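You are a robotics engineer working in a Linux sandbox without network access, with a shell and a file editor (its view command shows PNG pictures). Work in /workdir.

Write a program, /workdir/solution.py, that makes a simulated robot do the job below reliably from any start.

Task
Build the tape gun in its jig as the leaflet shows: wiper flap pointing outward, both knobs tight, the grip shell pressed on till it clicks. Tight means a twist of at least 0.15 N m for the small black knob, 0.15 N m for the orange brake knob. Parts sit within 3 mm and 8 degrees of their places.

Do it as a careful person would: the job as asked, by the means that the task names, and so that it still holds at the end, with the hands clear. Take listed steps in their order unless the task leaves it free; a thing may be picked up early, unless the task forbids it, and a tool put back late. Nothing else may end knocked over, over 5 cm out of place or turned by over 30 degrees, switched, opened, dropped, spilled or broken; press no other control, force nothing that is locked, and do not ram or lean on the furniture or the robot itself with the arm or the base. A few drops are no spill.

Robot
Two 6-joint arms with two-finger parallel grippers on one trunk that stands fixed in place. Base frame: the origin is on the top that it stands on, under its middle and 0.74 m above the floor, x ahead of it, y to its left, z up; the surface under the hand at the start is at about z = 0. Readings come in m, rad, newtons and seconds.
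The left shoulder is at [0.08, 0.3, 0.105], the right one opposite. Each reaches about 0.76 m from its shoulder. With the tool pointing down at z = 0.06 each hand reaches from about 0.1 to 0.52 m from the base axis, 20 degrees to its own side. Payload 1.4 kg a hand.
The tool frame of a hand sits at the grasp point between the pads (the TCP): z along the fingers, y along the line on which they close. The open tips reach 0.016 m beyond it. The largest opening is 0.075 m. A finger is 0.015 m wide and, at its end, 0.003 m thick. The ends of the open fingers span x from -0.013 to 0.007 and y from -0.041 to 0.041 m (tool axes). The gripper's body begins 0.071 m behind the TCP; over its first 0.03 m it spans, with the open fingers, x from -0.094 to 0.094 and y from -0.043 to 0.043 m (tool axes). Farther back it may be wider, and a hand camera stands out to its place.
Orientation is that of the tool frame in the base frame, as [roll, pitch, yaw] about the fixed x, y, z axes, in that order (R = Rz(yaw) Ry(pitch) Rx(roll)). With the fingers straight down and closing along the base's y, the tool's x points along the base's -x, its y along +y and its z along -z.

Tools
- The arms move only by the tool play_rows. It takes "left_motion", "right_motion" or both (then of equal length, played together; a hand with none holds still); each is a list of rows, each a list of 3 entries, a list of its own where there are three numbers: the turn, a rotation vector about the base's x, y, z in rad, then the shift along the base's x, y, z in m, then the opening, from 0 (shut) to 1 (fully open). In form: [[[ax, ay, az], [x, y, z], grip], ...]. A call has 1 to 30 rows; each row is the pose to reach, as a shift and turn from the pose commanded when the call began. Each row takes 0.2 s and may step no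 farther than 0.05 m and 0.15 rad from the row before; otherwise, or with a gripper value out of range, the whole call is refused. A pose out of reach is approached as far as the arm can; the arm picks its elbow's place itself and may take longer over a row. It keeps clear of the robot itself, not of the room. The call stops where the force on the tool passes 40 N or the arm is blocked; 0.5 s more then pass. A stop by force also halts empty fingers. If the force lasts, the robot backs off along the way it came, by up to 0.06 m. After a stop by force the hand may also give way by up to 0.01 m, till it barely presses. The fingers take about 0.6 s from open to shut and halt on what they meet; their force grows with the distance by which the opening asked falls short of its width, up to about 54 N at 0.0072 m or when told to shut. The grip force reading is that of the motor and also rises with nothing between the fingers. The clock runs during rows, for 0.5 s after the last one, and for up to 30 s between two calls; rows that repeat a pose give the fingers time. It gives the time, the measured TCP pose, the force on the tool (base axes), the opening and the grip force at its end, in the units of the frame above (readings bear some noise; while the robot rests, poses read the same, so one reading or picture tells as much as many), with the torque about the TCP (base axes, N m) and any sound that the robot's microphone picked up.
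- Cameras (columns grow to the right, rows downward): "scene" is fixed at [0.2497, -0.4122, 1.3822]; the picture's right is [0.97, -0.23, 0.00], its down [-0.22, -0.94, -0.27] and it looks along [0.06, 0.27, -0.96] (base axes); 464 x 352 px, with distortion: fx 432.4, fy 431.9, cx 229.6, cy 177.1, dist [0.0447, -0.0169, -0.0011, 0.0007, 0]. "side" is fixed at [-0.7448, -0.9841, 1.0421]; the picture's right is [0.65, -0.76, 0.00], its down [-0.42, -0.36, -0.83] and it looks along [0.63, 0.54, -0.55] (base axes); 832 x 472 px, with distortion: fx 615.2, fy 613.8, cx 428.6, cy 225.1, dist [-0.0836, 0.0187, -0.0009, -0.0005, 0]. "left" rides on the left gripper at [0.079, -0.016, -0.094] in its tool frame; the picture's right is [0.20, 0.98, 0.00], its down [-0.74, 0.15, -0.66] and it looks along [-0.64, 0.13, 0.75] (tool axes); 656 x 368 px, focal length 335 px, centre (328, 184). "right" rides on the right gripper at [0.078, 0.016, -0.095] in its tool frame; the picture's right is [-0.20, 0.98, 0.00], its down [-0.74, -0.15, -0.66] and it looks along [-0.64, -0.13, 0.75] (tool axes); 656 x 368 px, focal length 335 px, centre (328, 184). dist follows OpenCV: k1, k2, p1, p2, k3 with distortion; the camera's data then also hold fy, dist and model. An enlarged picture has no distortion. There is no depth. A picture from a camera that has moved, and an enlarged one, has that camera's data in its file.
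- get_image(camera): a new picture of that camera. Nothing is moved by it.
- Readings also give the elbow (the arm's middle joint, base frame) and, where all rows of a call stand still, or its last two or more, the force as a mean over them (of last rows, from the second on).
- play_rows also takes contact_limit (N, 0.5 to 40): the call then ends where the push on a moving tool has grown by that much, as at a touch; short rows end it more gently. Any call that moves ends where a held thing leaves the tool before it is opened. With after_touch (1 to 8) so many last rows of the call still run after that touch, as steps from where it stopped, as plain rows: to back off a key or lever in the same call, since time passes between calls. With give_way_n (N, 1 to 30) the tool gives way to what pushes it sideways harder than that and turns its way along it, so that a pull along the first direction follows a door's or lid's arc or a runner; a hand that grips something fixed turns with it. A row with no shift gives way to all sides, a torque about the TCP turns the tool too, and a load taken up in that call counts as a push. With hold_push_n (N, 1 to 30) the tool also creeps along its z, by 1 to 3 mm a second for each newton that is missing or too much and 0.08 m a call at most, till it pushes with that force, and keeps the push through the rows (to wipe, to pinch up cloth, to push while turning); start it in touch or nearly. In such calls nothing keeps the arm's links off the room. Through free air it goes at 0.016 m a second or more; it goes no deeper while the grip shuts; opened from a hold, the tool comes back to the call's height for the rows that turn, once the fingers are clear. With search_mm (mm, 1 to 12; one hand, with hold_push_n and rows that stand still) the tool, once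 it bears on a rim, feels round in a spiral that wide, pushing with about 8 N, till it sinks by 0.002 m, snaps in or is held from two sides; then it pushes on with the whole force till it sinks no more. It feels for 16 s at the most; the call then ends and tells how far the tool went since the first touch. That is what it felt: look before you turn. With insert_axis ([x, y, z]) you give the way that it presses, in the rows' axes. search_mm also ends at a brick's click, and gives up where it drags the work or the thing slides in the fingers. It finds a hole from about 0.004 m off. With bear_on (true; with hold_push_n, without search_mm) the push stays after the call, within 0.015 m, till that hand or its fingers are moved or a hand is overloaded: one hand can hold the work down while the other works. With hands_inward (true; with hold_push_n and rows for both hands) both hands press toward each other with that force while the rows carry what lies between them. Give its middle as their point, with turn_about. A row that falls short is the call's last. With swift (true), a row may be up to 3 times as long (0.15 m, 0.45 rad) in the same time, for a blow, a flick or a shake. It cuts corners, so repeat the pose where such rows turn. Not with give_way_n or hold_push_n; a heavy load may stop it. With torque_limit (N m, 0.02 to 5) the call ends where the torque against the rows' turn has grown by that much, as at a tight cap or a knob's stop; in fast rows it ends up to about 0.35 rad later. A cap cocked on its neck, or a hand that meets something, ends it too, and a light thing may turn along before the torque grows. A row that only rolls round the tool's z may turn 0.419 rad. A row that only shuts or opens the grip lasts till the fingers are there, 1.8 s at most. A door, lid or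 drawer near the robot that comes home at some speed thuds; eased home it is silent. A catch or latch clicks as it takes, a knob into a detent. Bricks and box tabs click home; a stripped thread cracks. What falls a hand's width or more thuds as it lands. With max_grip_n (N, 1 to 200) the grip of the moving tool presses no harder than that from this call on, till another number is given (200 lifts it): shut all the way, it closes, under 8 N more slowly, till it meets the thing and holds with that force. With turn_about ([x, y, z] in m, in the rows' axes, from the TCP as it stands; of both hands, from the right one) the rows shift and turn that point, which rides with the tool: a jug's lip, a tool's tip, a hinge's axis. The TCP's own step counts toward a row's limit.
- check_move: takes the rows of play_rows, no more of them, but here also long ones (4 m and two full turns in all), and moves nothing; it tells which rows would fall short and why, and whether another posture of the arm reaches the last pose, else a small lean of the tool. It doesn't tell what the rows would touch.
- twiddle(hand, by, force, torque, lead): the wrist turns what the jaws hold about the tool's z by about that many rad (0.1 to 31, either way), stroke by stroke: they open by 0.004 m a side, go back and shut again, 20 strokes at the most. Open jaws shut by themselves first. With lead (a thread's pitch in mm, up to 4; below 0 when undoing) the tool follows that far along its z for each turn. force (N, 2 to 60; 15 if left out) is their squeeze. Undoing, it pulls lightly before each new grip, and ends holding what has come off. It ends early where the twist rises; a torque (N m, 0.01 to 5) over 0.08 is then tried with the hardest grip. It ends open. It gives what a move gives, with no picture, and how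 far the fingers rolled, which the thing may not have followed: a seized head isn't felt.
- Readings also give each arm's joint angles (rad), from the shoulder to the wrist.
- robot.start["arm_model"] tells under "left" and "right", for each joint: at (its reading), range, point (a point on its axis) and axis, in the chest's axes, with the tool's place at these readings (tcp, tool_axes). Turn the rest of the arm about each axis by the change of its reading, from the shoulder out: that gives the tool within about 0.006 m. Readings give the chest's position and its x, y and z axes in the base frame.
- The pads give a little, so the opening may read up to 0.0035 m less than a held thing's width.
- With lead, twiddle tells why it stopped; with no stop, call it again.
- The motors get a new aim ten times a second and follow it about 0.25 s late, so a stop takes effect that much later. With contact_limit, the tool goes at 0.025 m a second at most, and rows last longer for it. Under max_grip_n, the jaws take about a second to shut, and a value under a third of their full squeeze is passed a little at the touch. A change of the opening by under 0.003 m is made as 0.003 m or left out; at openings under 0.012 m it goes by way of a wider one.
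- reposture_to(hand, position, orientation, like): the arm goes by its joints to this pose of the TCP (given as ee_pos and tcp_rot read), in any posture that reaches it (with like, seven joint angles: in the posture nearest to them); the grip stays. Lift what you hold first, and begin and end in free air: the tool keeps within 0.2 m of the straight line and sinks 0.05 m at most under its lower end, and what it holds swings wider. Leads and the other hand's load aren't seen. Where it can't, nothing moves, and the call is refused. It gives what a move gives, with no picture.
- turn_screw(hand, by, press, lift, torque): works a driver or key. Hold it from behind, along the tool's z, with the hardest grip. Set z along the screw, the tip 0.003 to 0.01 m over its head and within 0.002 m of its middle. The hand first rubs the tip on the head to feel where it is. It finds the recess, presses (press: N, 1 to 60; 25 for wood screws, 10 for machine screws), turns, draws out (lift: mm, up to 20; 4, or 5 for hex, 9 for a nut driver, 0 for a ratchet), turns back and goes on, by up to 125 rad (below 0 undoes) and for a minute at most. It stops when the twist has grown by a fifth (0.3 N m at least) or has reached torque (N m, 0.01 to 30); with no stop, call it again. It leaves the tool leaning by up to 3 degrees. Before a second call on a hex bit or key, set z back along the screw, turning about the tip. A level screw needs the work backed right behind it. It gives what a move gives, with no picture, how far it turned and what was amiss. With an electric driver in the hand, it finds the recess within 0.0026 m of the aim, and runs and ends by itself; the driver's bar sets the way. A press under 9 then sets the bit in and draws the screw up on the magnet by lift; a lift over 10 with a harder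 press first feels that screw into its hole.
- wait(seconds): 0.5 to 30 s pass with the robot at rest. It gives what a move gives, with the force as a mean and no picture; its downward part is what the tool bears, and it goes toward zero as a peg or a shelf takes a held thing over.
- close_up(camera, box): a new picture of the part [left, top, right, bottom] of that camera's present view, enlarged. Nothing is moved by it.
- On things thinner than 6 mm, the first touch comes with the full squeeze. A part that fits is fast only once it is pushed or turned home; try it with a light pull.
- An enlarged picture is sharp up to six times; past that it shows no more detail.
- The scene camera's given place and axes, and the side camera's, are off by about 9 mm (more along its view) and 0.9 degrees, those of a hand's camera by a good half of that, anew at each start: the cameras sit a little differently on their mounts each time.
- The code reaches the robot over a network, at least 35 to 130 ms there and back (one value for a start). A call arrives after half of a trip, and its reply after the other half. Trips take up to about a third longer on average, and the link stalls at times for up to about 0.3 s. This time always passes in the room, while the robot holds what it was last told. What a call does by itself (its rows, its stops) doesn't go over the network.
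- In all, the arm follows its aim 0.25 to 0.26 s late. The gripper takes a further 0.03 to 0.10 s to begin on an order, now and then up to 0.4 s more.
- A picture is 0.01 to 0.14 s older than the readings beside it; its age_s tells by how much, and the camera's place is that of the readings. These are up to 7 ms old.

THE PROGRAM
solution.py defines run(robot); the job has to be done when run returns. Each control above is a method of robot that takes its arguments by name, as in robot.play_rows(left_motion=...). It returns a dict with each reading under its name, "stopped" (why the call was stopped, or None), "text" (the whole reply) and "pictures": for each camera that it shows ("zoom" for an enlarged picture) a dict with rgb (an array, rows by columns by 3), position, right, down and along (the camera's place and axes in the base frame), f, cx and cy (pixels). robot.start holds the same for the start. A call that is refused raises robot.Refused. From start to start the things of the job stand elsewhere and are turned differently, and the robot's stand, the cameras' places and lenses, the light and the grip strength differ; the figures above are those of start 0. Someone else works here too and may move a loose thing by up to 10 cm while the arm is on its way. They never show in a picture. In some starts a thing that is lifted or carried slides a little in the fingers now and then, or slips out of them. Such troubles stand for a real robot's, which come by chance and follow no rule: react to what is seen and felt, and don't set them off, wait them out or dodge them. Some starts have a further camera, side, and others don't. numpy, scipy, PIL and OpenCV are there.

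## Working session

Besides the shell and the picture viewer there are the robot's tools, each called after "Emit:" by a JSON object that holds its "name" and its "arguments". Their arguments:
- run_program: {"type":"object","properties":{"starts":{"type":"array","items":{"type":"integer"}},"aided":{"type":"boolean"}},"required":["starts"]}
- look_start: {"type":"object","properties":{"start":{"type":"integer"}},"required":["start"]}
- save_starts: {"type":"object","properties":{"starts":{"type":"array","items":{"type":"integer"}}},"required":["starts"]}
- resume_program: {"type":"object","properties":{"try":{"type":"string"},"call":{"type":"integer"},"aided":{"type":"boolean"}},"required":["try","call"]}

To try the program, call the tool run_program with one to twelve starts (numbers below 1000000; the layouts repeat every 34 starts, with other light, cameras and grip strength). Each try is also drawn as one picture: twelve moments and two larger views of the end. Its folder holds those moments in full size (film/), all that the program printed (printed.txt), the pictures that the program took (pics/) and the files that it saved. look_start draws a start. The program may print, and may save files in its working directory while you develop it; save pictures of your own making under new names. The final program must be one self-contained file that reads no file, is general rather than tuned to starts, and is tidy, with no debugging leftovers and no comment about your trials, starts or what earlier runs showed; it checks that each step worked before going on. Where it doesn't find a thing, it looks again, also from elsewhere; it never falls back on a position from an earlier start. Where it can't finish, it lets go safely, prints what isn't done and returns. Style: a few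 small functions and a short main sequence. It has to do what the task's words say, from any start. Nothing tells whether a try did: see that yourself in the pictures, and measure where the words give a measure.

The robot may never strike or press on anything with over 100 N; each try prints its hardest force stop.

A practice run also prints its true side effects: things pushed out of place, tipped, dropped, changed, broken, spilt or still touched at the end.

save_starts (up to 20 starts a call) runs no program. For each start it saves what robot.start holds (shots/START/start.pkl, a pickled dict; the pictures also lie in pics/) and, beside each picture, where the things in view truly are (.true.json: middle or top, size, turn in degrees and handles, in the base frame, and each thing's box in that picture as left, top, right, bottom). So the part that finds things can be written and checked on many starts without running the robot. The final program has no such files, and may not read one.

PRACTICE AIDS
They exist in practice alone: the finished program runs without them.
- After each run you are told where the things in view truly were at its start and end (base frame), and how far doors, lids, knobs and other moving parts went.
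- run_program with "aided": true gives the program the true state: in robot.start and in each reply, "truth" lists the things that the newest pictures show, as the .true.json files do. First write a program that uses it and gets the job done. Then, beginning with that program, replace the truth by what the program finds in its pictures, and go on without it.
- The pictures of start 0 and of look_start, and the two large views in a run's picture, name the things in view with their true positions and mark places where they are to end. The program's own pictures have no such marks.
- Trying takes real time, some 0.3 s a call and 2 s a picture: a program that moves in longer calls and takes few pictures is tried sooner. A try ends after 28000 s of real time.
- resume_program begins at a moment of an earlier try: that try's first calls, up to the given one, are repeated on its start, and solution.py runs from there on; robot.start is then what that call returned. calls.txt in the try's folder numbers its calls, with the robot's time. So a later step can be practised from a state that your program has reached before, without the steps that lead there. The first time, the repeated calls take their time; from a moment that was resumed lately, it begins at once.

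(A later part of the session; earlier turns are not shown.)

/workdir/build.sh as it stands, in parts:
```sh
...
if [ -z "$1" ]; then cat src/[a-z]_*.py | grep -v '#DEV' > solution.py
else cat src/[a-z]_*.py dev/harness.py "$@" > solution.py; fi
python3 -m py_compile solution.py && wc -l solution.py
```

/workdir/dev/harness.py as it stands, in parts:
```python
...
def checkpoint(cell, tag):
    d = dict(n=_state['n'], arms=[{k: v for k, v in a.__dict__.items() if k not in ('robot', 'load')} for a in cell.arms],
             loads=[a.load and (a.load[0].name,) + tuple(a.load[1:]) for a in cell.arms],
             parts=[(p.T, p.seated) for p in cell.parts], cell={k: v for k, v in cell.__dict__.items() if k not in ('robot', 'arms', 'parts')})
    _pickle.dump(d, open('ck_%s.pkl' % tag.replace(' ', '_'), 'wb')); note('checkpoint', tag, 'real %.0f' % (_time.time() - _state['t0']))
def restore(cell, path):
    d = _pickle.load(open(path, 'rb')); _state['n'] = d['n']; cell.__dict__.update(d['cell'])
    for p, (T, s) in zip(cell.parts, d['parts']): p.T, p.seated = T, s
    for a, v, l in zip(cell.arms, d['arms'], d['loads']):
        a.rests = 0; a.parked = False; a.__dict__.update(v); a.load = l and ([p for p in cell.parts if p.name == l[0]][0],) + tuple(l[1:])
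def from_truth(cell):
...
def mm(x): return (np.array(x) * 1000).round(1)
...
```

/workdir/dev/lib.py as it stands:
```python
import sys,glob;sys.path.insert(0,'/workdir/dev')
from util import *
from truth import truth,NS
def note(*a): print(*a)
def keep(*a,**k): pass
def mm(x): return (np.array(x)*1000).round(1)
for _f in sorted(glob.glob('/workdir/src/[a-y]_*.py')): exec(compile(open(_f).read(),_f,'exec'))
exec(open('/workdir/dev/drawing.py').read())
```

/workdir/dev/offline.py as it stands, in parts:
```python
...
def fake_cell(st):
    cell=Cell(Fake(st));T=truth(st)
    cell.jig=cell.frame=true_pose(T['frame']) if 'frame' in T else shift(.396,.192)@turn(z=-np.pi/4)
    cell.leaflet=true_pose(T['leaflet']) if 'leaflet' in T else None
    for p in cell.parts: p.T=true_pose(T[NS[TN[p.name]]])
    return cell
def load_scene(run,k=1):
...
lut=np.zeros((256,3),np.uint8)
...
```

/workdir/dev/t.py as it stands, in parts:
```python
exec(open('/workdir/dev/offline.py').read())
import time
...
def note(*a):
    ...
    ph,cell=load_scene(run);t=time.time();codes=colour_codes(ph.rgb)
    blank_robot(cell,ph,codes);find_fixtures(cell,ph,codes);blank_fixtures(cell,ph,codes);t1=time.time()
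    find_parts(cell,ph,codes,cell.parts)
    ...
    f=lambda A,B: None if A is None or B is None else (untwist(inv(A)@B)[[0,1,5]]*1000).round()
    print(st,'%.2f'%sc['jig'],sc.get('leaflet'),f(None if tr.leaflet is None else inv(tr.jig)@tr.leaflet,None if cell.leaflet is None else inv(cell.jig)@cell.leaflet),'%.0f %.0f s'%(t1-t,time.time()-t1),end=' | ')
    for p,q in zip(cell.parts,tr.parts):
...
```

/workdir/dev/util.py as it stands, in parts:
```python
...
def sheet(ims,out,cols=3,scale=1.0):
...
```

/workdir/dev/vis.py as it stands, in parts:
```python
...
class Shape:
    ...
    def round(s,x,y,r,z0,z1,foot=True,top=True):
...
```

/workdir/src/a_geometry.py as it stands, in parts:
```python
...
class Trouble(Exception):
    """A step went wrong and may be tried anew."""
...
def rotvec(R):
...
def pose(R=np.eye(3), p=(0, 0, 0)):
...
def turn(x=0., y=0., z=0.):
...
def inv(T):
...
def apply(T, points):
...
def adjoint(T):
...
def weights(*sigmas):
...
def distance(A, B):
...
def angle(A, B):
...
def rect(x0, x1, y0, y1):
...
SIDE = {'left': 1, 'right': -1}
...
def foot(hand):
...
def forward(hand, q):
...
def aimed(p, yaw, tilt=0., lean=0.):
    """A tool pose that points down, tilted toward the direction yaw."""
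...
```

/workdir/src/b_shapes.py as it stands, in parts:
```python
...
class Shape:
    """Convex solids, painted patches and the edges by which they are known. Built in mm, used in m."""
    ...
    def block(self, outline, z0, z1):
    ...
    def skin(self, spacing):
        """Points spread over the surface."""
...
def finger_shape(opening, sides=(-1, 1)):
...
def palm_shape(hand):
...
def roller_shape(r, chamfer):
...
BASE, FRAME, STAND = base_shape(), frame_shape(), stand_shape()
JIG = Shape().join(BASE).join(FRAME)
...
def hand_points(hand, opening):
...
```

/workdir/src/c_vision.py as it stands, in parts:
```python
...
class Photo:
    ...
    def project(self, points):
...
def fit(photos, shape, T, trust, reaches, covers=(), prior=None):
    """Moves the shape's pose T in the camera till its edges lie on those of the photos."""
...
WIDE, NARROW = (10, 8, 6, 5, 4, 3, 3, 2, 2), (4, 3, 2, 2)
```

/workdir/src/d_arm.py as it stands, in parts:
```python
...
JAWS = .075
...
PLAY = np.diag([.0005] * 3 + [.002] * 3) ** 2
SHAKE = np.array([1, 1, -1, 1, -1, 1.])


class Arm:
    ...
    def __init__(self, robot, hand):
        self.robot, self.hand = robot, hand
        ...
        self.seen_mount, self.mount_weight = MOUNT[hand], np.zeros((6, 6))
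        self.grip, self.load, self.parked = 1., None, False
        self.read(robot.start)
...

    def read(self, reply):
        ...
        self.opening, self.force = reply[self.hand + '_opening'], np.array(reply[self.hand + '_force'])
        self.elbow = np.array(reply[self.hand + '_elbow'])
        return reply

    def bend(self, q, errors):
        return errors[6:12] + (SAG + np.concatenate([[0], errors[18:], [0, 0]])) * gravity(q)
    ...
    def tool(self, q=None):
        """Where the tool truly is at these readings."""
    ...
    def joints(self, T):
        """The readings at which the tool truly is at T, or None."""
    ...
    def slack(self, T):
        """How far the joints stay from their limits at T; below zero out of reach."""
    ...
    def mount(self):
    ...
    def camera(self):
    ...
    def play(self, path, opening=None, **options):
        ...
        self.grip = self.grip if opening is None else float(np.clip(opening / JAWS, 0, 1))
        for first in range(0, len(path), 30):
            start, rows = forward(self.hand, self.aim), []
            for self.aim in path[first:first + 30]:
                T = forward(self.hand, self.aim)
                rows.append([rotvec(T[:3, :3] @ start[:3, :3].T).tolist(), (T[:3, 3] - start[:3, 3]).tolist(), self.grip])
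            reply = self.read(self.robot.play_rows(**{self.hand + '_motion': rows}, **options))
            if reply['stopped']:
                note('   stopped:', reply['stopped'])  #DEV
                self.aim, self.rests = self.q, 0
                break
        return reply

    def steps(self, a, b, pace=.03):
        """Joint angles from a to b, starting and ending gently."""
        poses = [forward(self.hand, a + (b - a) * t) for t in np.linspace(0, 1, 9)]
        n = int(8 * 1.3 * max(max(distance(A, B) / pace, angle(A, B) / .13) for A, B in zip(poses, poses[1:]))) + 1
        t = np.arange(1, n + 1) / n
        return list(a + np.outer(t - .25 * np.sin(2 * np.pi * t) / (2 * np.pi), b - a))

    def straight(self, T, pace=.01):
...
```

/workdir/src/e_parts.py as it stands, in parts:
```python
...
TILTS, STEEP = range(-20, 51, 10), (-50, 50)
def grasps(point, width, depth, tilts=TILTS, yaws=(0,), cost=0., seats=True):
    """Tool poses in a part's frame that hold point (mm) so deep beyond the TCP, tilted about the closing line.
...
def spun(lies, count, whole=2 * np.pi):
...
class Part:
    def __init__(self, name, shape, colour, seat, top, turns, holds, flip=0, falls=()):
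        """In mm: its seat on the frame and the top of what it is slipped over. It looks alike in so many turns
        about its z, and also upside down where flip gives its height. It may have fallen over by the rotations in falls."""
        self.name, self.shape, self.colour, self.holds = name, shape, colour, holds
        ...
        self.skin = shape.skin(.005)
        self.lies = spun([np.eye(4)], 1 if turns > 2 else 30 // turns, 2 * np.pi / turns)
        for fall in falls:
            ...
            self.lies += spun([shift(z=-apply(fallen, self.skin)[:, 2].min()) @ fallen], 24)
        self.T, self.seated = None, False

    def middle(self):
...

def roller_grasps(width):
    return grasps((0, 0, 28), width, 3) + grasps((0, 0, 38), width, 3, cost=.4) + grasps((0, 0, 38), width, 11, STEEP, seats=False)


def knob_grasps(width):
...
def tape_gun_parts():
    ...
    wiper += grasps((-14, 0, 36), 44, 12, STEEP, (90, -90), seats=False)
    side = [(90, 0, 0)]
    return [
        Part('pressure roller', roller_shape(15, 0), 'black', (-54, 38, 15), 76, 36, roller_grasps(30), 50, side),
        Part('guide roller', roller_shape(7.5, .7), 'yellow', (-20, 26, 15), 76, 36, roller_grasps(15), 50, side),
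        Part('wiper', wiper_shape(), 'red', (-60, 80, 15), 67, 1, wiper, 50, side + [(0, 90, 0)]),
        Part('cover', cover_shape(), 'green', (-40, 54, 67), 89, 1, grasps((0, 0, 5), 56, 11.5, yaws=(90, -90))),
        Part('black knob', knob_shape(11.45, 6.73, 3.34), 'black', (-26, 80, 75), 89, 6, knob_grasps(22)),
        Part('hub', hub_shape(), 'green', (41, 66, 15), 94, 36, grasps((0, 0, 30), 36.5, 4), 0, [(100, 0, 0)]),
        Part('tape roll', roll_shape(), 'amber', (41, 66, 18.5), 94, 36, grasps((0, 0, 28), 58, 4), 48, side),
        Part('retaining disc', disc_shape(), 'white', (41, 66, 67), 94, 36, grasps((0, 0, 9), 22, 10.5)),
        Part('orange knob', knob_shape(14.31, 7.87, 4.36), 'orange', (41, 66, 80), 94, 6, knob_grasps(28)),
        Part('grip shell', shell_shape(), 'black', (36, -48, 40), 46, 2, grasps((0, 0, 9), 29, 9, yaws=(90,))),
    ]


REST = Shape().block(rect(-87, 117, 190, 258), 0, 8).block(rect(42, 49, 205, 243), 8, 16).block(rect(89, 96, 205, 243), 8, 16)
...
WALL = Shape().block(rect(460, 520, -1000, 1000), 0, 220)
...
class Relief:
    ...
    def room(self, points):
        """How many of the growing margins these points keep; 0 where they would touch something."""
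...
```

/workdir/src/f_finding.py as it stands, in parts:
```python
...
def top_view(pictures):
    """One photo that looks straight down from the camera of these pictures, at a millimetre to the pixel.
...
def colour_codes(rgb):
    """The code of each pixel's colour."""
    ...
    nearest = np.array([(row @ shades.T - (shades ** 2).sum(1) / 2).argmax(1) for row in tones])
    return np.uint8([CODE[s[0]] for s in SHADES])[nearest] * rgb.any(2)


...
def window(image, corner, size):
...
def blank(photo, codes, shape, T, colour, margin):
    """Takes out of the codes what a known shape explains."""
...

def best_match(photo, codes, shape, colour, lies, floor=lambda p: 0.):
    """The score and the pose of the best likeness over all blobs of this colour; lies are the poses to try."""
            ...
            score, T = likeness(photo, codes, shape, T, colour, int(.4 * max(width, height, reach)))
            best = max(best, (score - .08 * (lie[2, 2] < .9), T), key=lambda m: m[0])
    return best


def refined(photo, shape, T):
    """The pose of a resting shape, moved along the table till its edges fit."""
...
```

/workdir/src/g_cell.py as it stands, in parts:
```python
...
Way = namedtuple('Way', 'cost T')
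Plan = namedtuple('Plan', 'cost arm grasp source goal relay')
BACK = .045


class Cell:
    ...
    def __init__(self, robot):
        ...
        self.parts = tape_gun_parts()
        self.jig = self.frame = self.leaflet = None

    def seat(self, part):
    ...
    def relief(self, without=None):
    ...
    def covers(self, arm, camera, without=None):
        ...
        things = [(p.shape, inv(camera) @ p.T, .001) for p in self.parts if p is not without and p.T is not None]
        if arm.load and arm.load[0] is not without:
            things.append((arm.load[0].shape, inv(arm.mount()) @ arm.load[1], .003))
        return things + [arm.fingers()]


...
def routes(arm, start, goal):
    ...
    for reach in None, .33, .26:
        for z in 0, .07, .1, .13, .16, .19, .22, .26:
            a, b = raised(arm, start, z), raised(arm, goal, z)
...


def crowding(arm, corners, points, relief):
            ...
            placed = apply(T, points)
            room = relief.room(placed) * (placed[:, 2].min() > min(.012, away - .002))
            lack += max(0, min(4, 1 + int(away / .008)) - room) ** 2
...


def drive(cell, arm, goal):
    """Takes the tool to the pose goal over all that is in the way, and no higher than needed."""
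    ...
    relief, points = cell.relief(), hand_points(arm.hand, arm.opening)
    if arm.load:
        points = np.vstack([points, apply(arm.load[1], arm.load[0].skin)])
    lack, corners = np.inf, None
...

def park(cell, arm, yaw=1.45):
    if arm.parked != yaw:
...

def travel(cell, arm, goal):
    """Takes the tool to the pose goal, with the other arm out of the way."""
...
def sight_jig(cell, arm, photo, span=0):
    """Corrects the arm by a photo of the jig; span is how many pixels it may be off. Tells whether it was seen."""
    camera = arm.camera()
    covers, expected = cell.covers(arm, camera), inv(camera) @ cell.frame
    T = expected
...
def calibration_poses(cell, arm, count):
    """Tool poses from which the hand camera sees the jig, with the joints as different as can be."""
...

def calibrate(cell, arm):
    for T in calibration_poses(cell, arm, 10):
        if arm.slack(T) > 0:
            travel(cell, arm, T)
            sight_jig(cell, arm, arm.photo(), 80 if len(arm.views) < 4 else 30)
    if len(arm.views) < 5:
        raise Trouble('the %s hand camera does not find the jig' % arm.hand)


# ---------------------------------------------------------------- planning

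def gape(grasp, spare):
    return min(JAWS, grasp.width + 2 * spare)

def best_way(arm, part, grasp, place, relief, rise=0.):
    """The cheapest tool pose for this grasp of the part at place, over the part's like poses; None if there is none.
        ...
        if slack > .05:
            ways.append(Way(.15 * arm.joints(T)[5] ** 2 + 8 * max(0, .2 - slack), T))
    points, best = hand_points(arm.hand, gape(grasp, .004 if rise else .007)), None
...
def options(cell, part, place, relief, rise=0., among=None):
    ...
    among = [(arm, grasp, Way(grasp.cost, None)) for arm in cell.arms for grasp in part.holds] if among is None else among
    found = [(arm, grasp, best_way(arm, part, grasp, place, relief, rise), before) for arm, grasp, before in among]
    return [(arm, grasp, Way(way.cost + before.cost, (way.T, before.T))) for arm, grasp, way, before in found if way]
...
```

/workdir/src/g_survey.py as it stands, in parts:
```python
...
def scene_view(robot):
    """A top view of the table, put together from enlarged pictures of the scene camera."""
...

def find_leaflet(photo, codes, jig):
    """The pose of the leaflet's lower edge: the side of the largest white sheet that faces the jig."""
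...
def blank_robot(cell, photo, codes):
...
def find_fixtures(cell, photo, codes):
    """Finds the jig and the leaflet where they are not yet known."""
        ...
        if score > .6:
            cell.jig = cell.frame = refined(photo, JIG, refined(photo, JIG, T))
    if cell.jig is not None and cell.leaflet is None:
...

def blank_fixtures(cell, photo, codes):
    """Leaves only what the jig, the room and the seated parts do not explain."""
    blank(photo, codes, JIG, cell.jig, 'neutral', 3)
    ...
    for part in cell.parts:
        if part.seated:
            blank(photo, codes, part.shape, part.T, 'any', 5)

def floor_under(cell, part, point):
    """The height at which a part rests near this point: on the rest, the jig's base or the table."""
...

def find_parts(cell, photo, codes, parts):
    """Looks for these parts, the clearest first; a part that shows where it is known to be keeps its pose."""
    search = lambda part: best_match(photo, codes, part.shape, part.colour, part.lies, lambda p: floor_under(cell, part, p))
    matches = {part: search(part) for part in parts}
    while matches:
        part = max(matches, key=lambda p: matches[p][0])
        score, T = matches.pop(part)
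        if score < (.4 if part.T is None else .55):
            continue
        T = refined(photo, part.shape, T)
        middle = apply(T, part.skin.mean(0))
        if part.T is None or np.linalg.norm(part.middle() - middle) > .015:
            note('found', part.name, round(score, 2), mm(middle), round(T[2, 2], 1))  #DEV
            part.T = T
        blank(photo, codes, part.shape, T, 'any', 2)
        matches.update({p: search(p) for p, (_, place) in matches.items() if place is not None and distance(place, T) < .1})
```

View /workdir/view/a.png

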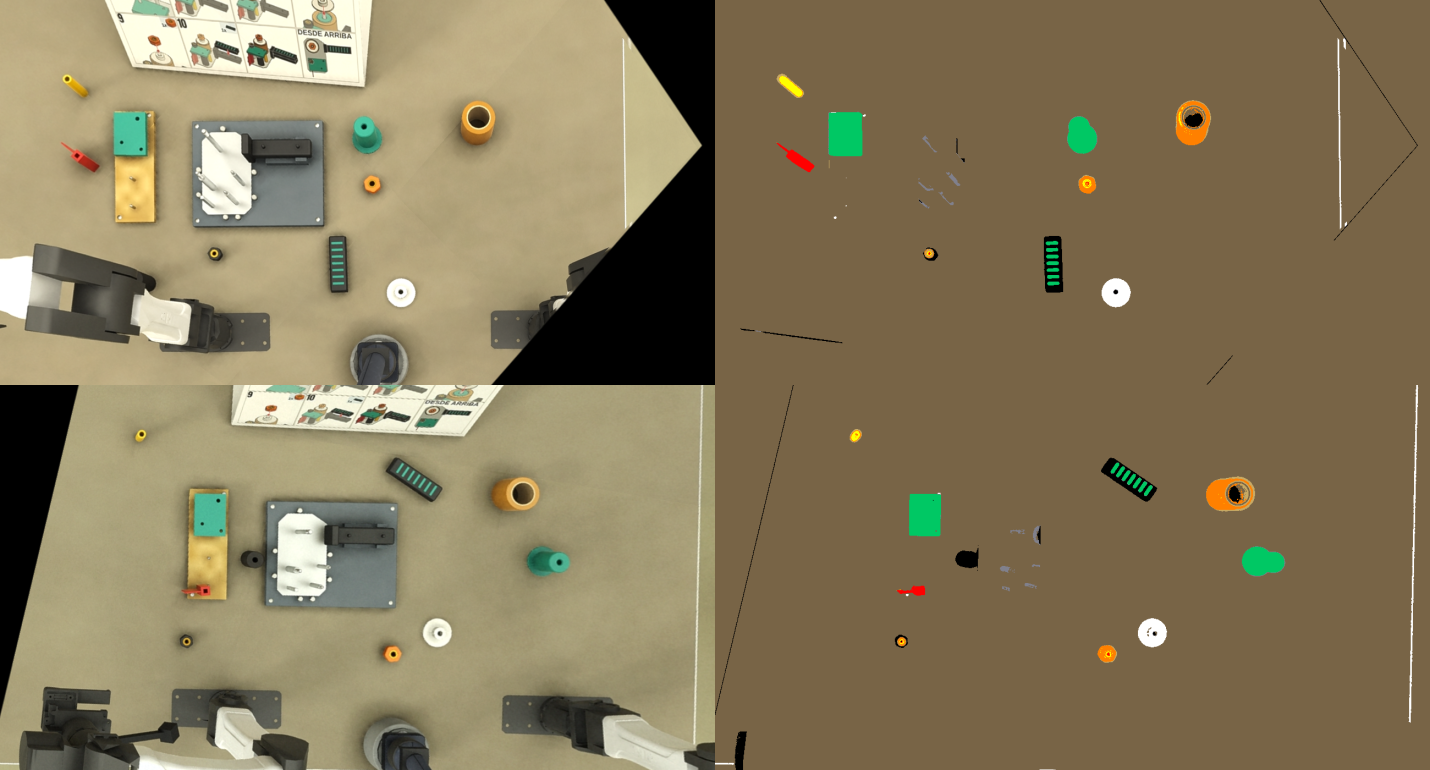

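```bash
cd /workdir && python3 - <<'E'
import sys;sys.path.insert(0,'dev');from edit import *
# ---- arm
sub('src/d_arm.py',"self.grip, self.load, self.parked = 1., None, False","self.grip, self.load, self.parked, self.heard = 1., None, False, ''")
sub('src/d_arm.py',"        self.elbow = np.array(reply[self.hand + '_elbow'])\n","        self.elbow = np.array(reply[self.hand + '_elbow'])\n        self.heard += str(reply.get('heard', ''))\n        note('   heard', reply['heard']) if reply.get('heard') else None  #DEV\n")
cut('src/d_arm.py',"        for first in range(0, len(path), 30):","    def steps","""        for first in range(0, len(path), 30):
            start, rows = forward(self.hand, self.aim), []
            for q in path[first:first + 30]:
                T = forward(self.hand, q)
                rows.append([rotvec(T[:3, :3] @ start[:3, :3].T).tolist(), (T[:3, 3] - start[:3, 3]).tolist(), self.grip])
            try:
                reply = self.read(self.robot.play_rows(**{self.hand + '_motion': rows}, **options))
            except self.robot.Refused as refusal:
                raise Trouble('a move of the %s arm was refused: %s' % (self.hand, refusal))
            self.aim, self.rests = (self.q, 0) if reply['stopped'] else (q, self.rests)
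            note('   stopped:', reply['stopped']) if reply['stopped'] else None  #DEV
            if self.load and self.opening < self.load.width - .006:
                part, self.load = self.load.part, None
                raise Trouble('the %s slipped out of the fingers' % part.name)
            if reply['stopped']:
                break
        return reply

""")
sub('src/d_arm.py',"SHAKE = np.array([1, 1, -1, 1, -1, 1.])\n","SHAKE = np.array([1, 1, -1, 1, -1, 1.])\nLoad = namedtuple('Load', 'part T width')\n")
# ---- parts
sub('src/e_parts.py',"roller_shape(7.5, .7), 'yellow'","roller_shape(7.5, .7), 'brass'")
sub('src/e_parts.py',"def roller_grasps(width):\n    return grasps((0, 0, 28), width, 3) + grasps((0, 0, 38), width, 3, cost=.4) + grasps((0, 0, 38), width, 11, STEEP, seats=False)",
"""def round_grasps(width, *heights):
    upright = [grasp for k, z in enumerate(heights) for grasp in grasps((0, 0, z), width, 3, cost=.4 * k)]
    return upright + grasps((0, 0, 37), width, 10, STEEP, seats=False)""")
sub('src/e_parts.py',"roller_grasps(30)","round_grasps(30, 28, 38)")
sub('src/e_parts.py',"roller_grasps(15)","round_grasps(15, 28, 38)")
sub('src/e_parts.py',"grasps((0, 0, 30), 36.5, 4)","round_grasps(36.5, 31)")
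sub('src/e_parts.py',"grasps((0, 0, 28), 58, 4)","round_grasps(58, 29)")
sub('src/e_parts.py',"        self.T, self.seated = None, False\n","        self.T, self.seated, self.missed_at = None, False, []\n")
# ---- cell
sub('src/g_cell.py',"        self.jig = self.frame = self.leaflet = None\n","        self.jig = self.leaflet = None\n        self.failed = []\n")
for f in 'src/g_cell.py','src/g_survey.py':
    s=open(f).read().replace('cell.jig = cell.frame =','cell.jig =').replace('self.frame','self.jig').replace('cell.frame','cell.jig');open(f,'w').write(s)
sub('src/g_cell.py',"[(BASE, self.jig), (REST, self.jig), (WALL, self.jig), (FRAME, self.jig)]","[(JIG, self.jig), (REST, self.jig), (WALL, self.jig)]")
sub('src/g_cell.py',"        if arm.load and arm.load[0] is not without:\n            things.append((arm.load[0].shape, inv(arm.mount()) @ arm.load[1], .003))","        if arm.load:\n            things.append((arm.load.part.shape, inv(arm.mount()) @ arm.load.T, .003))")
sub('src/g_cell.py',"apply(arm.load[1], arm.load[0].skin)","apply(arm.load.T, arm.load.part.skin)")
sub('src/g_cell.py',"min(.012, away - .002))","min(.012 if arm.load else .058, 2 * away - .002))")
sub('src/g_cell.py',"for z in 0, .07, .1,","for z in 0, .05, .08, .1,")
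cut('src/g_cell.py',"def park(","def travel",'''def waiting_pose(arm, yaw):
    return aimed(foot(arm.hand) + (.24 * np.cos(yaw), .24 * np.sin(yaw), .2), yaw, .2)


def park(cell, arm, yaw=PARKINGS[0]):
    T = waiting_pose(arm, yaw * SIDE[arm.hand])
    if arm.parked != yaw and cell.relief().room(apply(T, hand_points(arm.hand, JAWS))) > 2:
        drive(cell, arm, T)
        arm.parked = yaw


''')
sub('src/g_cell.py',"BACK = .045\n","BACK = .045\nPARKINGS = 1.45, .5, 2.2\n")
cut('src/g_cell.py',"def calibrate(","# -----",'''def calibrate(cell, arm):
    for T in calibration_poses(cell, arm, 10):
        try:
            travel(cell, arm, T)
        except Trouble:
            continue
        sight_jig(cell, arm, arm.photo(), 80 if len(arm.views) < 4 else 30)
    if len(arm.views) < 5:
        raise Trouble('the %s hand camera does not find the jig' % arm.hand)


''')
sub('src/g_cell.py',"def best_way(arm, part, grasp, place, relief, rise=0.):","def best_way(cell, arm, part, grasp, place, relief, rise=0.):")
sub('src/g_cell.py',"best_way(arm, part, grasp, place, relief, rise), before)","best_way(cell, arm, part, grasp, place, relief, rise), before)")
sub('src/g_cell.py',"            ways.append(Way(.15 * arm.joints(T)[5] ** 2 + 8 * max(0, .2 - slack), T))","""            q = arm.joints(T)
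            failures = sum(other is arm and distance(T, bad) < .03 and angle(T, bad) < .3 for other, bad in cell.failed)
            ways.append(Way(.15 * q[5] ** 2 + 8 * max(0, .2 - slack) + 10 * max(0, q[2] - .6) + 2 * failures, T))""")
# ---- survey
cut('src/g_survey.py','def find_parts',None,'''def find_parts(cell, photo, codes, parts):
    """Looks for these parts, the clearest first; one that shows where it is known to be keeps its pose."""
    def search(part):
        doubt = lambda T: .25 * sum(np.linalg.norm(apply(T, part.skin.mean(0)) - p) < .02 for p in part.missed_at)
        return best_match(photo, codes, part.shape, part.colour, part.lies, lambda p: floor_under(cell, part, p), doubt)

    matches = {part: search(part) for part in parts}
    while matches:
        part = max(matches, key=lambda p: matches[p][0] - .3 * ('roller' in p.name))
        score, T = matches.pop(part)
        if score < (.58 if part.T is None else .7):
            continue
        T = max((refined(photo, part.shape, T @ guise) for guise in part.guises[:2]), key=lambda f: f.share).T
        if part.T is None or np.linalg.norm(part.middle() - apply(T, part.skin.mean(0))) > .018:
            note('found', part.name, round(score, 2), mm(T[:3, 3]), round(T[2, 2], 1))  #DEV
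            part.T = T
        blank(photo, codes, part.shape, T, 'any', 2)
        matches.update({p: search(p) for p, (_, place) in matches.items() if place is not None and distance(place, T) < .1})


def take_in(cell, photo, parts):
    codes = colour_codes(photo.rgb)
    blank_robot(cell, photo, codes)
    find_fixtures(cell, photo, codes)
    if cell.jig is not None:
        blank_fixtures(cell, photo, codes, parts)
        find_parts(cell, photo, codes, parts)


def survey(cell):
    """Brings the places of the loose parts up to date, with the arms parked in turn elsewhere while something is missing."""
    loose = [part for part in cell.parts if not part.seated]
    for yaw in PARKINGS:
        for arm in cell.arms:
            park(cell, arm, yaw)
        take_in(cell, scene_view(cell.robot), loose)
        if cell.leaflet is not None and all(part.T is not None for part in loose):
            return
    if cell.leaflet is None:
        raise Trouble('the jig and its leaflet are not in view')


def search_by_hand(cell, part):
    """Looks over the table with the hand cameras till the part shows."""
    for arm in cell.arms:
        for reach, yaw in [(.33, a) for a in (.9, .3, -.3, -.9)] + [(.2, a) for a in (-1.3, -.4, .5, 1.4)]:
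            yaw *= SIDE[arm.hand]
            T = aimed(foot(arm.hand) + (reach * np.cos(yaw), reach * np.sin(yaw), .17), yaw, -.15)
            if part.T is None and arm.slack(T) > .03 and cell.relief().room(apply(T, hand_points(arm.hand, JAWS))) == 4:
                travel(cell, arm, T)
                take_in(cell, hand_view(arm), [part])
    if part.T is None:
        raise Trouble('the %s is nowhere to be seen' % part.name)
''')
sub('src/g_survey.py','def find_leaflet','''def hand_view(arm):
    photo = arm.photo()
    (cx, cy), (right, down, along, position) = photo.centre + .5, arm.camera()[:3].T
    return top_view([dict(rgb=photo.rgb, f=photo.f, cx=cx, cy=cy, right=right, down=down, along=along, position=position)])


def find_leaflet''')
sub('src/g_survey.py','def blank_fixtures(cell, photo, codes):\n    """Leaves only what the jig, the room and the seated parts do not explain."""','def blank_fixtures(cell, photo, codes, sought):\n    """Leaves only what the jig, the room and the parts that are not sought do not explain."""')
sub('src/g_survey.py','        if part.seated:\n            blank','        if part.T is not None and part not in sought:\n            blank')
sub('src/g_survey.py',"refined(photo, JIG, refined(photo, JIG, T))","refined(photo, JIG, refined(photo, JIG, T).T).T")
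sub('src/f_finding.py',"floor=lambda p: 0.):","floor=lambda p: 0., doubt=lambda T: 0.):")
sub('src/f_finding.py',"(score - .08 * (lie[2, 2] < .9), T)","(score - .08 * (lie[2, 2] < .9) - doubt(T), T)")
cut('src/f_finding.py','def refined',None,'''def resting(T, height, tilt):
    """The trust in the pose T of a thing that lies on the table, whose height and tilt may be off by so much."""
    move = adjoint(pose(T[:3, :3]))
    return move.T @ weights(.01, .01, height, tilt, tilt, .2) @ move


def refined(photo, shape, T):
    """The fit of a resting shape, moved along the table till its edges agree with the photo."""
    found = fit([photo], shape, inv(photo.T) @ T, resting(T, 1e-5, 1e-4), WIDE[3:])
    return found._replace(T=photo.T @ found.T)


''')
sub('src/e_parts.py',"flip=0, falls=()):","flip=0, falls=(), guises=()):")
sub('src/e_parts.py',"It may have fallen over by the rotations in falls.\"\"\"","It may have fallen over by the rotations in falls,\n        and from afar it is easily mistaken for itself turned by those in guises.\"\"\"")
sub('src/e_parts.py',"        self.lies = spun(","        self.guises = [np.eye(4)] + [turn(*np.radians(guise)) for guise in guises]\n        self.lies = spun(")
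sub('src/e_parts.py',"56, 11.5, yaws=(90, -90))),","56, 11.5, yaws=(90, -90)), guises=[(0, 0, 180)]),")
sub('src/e_parts.py',"knob_grasps(22)),","knob_grasps(22), guises=lobes),")
sub('src/e_parts.py',"knob_grasps(28)),","knob_grasps(28), guises=lobes),")
sub('src/e_parts.py',"    side = [(90, 0, 0)]\n","    side, lobes = [(90, 0, 0)], [(0, 0, a) for a in (30, 15, 45)]\n")
sub('dev/offline.py','cell.jig=cell.frame=','cell.jig=')
sub('dev/harness.py','cell.jig = cell.frame =','cell.jig =')
sub('dev/harness.py',"a.load = l and ([p for p in cell.parts if p.name == l[0]][0],) + tuple(l[1:])","a.load = l and Load([p for p in cell.parts if p.name == l[0]][0], *l[1:])")
sub('dev/harness.py',"k not in ('robot', 'arms', 'parts')})","k not in ('robot', 'arms', 'parts', 'failed')}, failed=[(a.hand, T) for a, T in cell.failed])")
sub('dev/harness.py',"    for p, (T, s) in zip","    cell.failed = [(cell.arms[h == 'right'], T) for h, T in d.get('failed', [])]\n    for p, (T, s) in zip")
sub('dev/t.py',"blank_fixtures(cell,ph,codes)","blank_fixtures(cell,ph,codes,cell.parts)")
sub('dev/t.py',"    print()\n","    print('left:',[(p.name[:9],round(float(s),2)) for p in cell.parts for s in [best_match(ph,codes,p.shape,p.colour,p.lies)[0]] if s>.35])\n")
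E
python3 dev/t.py | cut -d'|' -f2
```

```text
 0.94 1; 1.00 2; 0.92 1; 0.90 2; 0.84 1; 0.98 1; 0.99 3; 0.95 1; 0.98 1; 0.74 3; left: []
 0.92 2; 0.99 1; 0.90 1; 0.90 1; 0.82 2; 0.97 1; 0.74 2; 0.99 1; 0.93 1; 0.88 2; left: [('pressure ', 0.49)]
 0.95 0; 1.00 1; 0.89 0; 0.90 1; 0.83 1; 0.99 0; 0.80 1; 0.92 1; 0.97 0; 0.91 1; left: [('pressure ', 0.67)]
 0.93 2; 0.97 3; 0.86 2; 0.90 4; 0.75 2; 0.99 2; 0.96 4; 0.98 2; 0.88 2; 0.92 5; left: []
 0.94 0; 0.99 2; 0.90 2; 0.91 1; 0.84 2; 0.99 1; 0.86 1; 0.96 2; 0.96 2; 0.75 1; left: []
 0.88 2; 1.00 2; 0.92 3; 0.90 2; 0.79 3; 0.96 2; 0.74 1; 0.96 1; 0.99 3; 0.87 1; left: [('pressure ', 0.65)]
 pressure roller MISSING; 0.98 2; 0.89 1; 0.90 2; 0.77 0; 0.97 1; 0.96 1; 0.99 1; 0.99 0; 0.79 3; left: [('pressure ', 0.52)]
 0.90 1; 0.99 2; 0.71 0; 0.92 2; 0.80 1; 0.96 2; 0.99 2; 0.95 2; 0.98 1; 0.86 1; left: [('pressure ', 0.44)]
 0.93 1; 0.99 1; 0.94 0; 0.91 1; 0.84 1; 0.98 2; 0.99 2; 0.98 1; 0.92 1; 0.88 1; left: [('pressure ', 0.42)]
 0.96 2; 0.98 1; 0.96 2; 0.97 1; 0.72 4; 0.97 3; 0.97 4; 0.94 4; 1.00 3; 0.82 2; left: [('pressure ', 0.54)]
```

```bash
cd /workdir && python3 - <<'E'
import sys;sys.path.insert(0,'dev');from edit import *
sub('src/f_finding.py',"[nearest] * rgb.any(2)","[nearest] * cv2.erode(np.uint8(rgb.any(2)), np.ones((7, 7)))")
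exec(open('/workdir/dev/offline.py').read())
note=lambda *a:0
ims=[]
for st in 36,38,51,52,67:
    ph,cell=load_scene(f'runs/025_start{st}');take=colour_codes(ph.rgb);codes=take
    blank_robot(cell,ph,codes);find_fixtures(cell,ph,codes);blank_fixtures(cell,ph,codes,cell.parts);find_parts(cell,ph,codes,cell.parts)
    p=cell.parts[0];s,T=best_match(ph,codes,p.shape,p.colour,p.lies)
    if T is None: continue
    print(st,s,T[:3,3],T[2,2])
    u,v=ph.project(apply(inv(ph.T),T[:3,3])).astype(int)
    ims+=[np.vstack([window(ph.rgb,(u-100,v-100),(200,200)),window(lut[codes],(u-100,v-100),(200,200))])]
sheet(ims,'view/a.png',5)
E
```

```text
36 0.49257330417633055 [ 0.0687 -0.7088  0.015 ] 6.123233995736766e-17
38 0.6684890985488892 [-0.1368  0.1004 -0.    ] 1.0
51 0.5978242588043213 [ 0.1678 -0.6811  0.015 ] 6.123233995736766e-17
52 0.519811749458313 [-0.136   0.1327 -0.    ] 1.0
67 0.5440395307540894 [-0.1487 -0.1844  0.015 ] 6.123233995736766e-17
```

View /workdir/view/a.png

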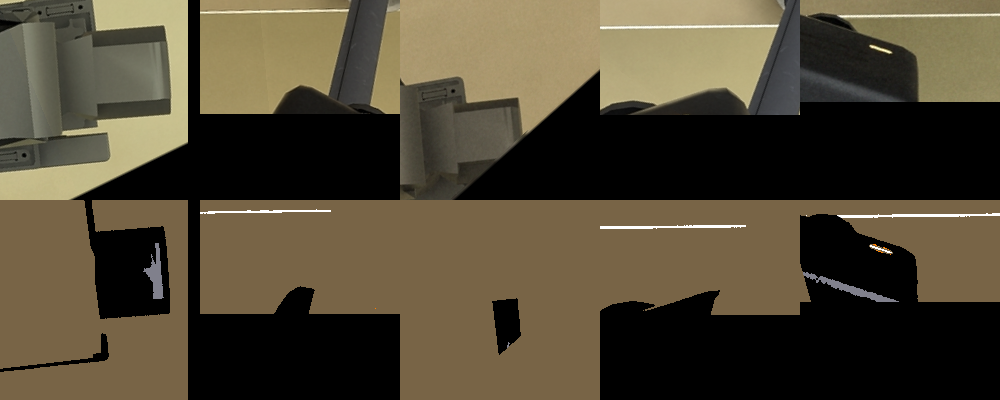

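```bash
cd /workdir && cat > dev/t2.py <<'E'
exec(open('/workdir/dev/offline.py').read())
def wrist_frame(arm):
    q=arm.q.copy();q[5]=0;return arm.tool(q)
W=Shape().block(rect(-140,-5,-32,32),-275,-135)
ims=[]
for st,cam in (0,'side'),(2,'side'),(3,'side'),(5,'scene'):
    c=fake_cell(st);P=c.robot.start['pictures']
    if cam not in P: continue
    p=dict(P[cam]);K=np.array([[p['f'],0,p['cx']-.5],[0,p['fy'],p['cy']-.5],[0,0,1]]);K2=K.copy();K2[1,1]=p['f']
    p['rgb']=cv2.undistort(p['rgb'],K,np.array(p['dist']),None,K2);ph=Photo(p)
    for arm in c.arms:
        img=cv2.resize(ph.rgb,None,fx=2,fy=2,interpolation=cv2.INTER_CUBIC)
        for S,T,col in (W,wrist_frame(arm),(255,0,0)),(palm_shape(arm.hand),arm.tool(),(0,255,0)),(finger_shape(.075),arm.tool(),(0,0,255)):
            for s in S.solids: cv2.polylines(img,[cv2.convexHull(np.int32(ph.project(apply(inv(ph.T)@T,s))*2))],True,col,1)
        u,v=(ph.project(apply(inv(ph.T)@arm.tool(),np.array([-.04,0,-.13])))*2).astype(int)
        ims.append(window(img,(u-160,v-170),(320,340)))
sheet(ims,'view/a.png',4)
E
python3 dev/t2.py
```

```text
(no output)
```

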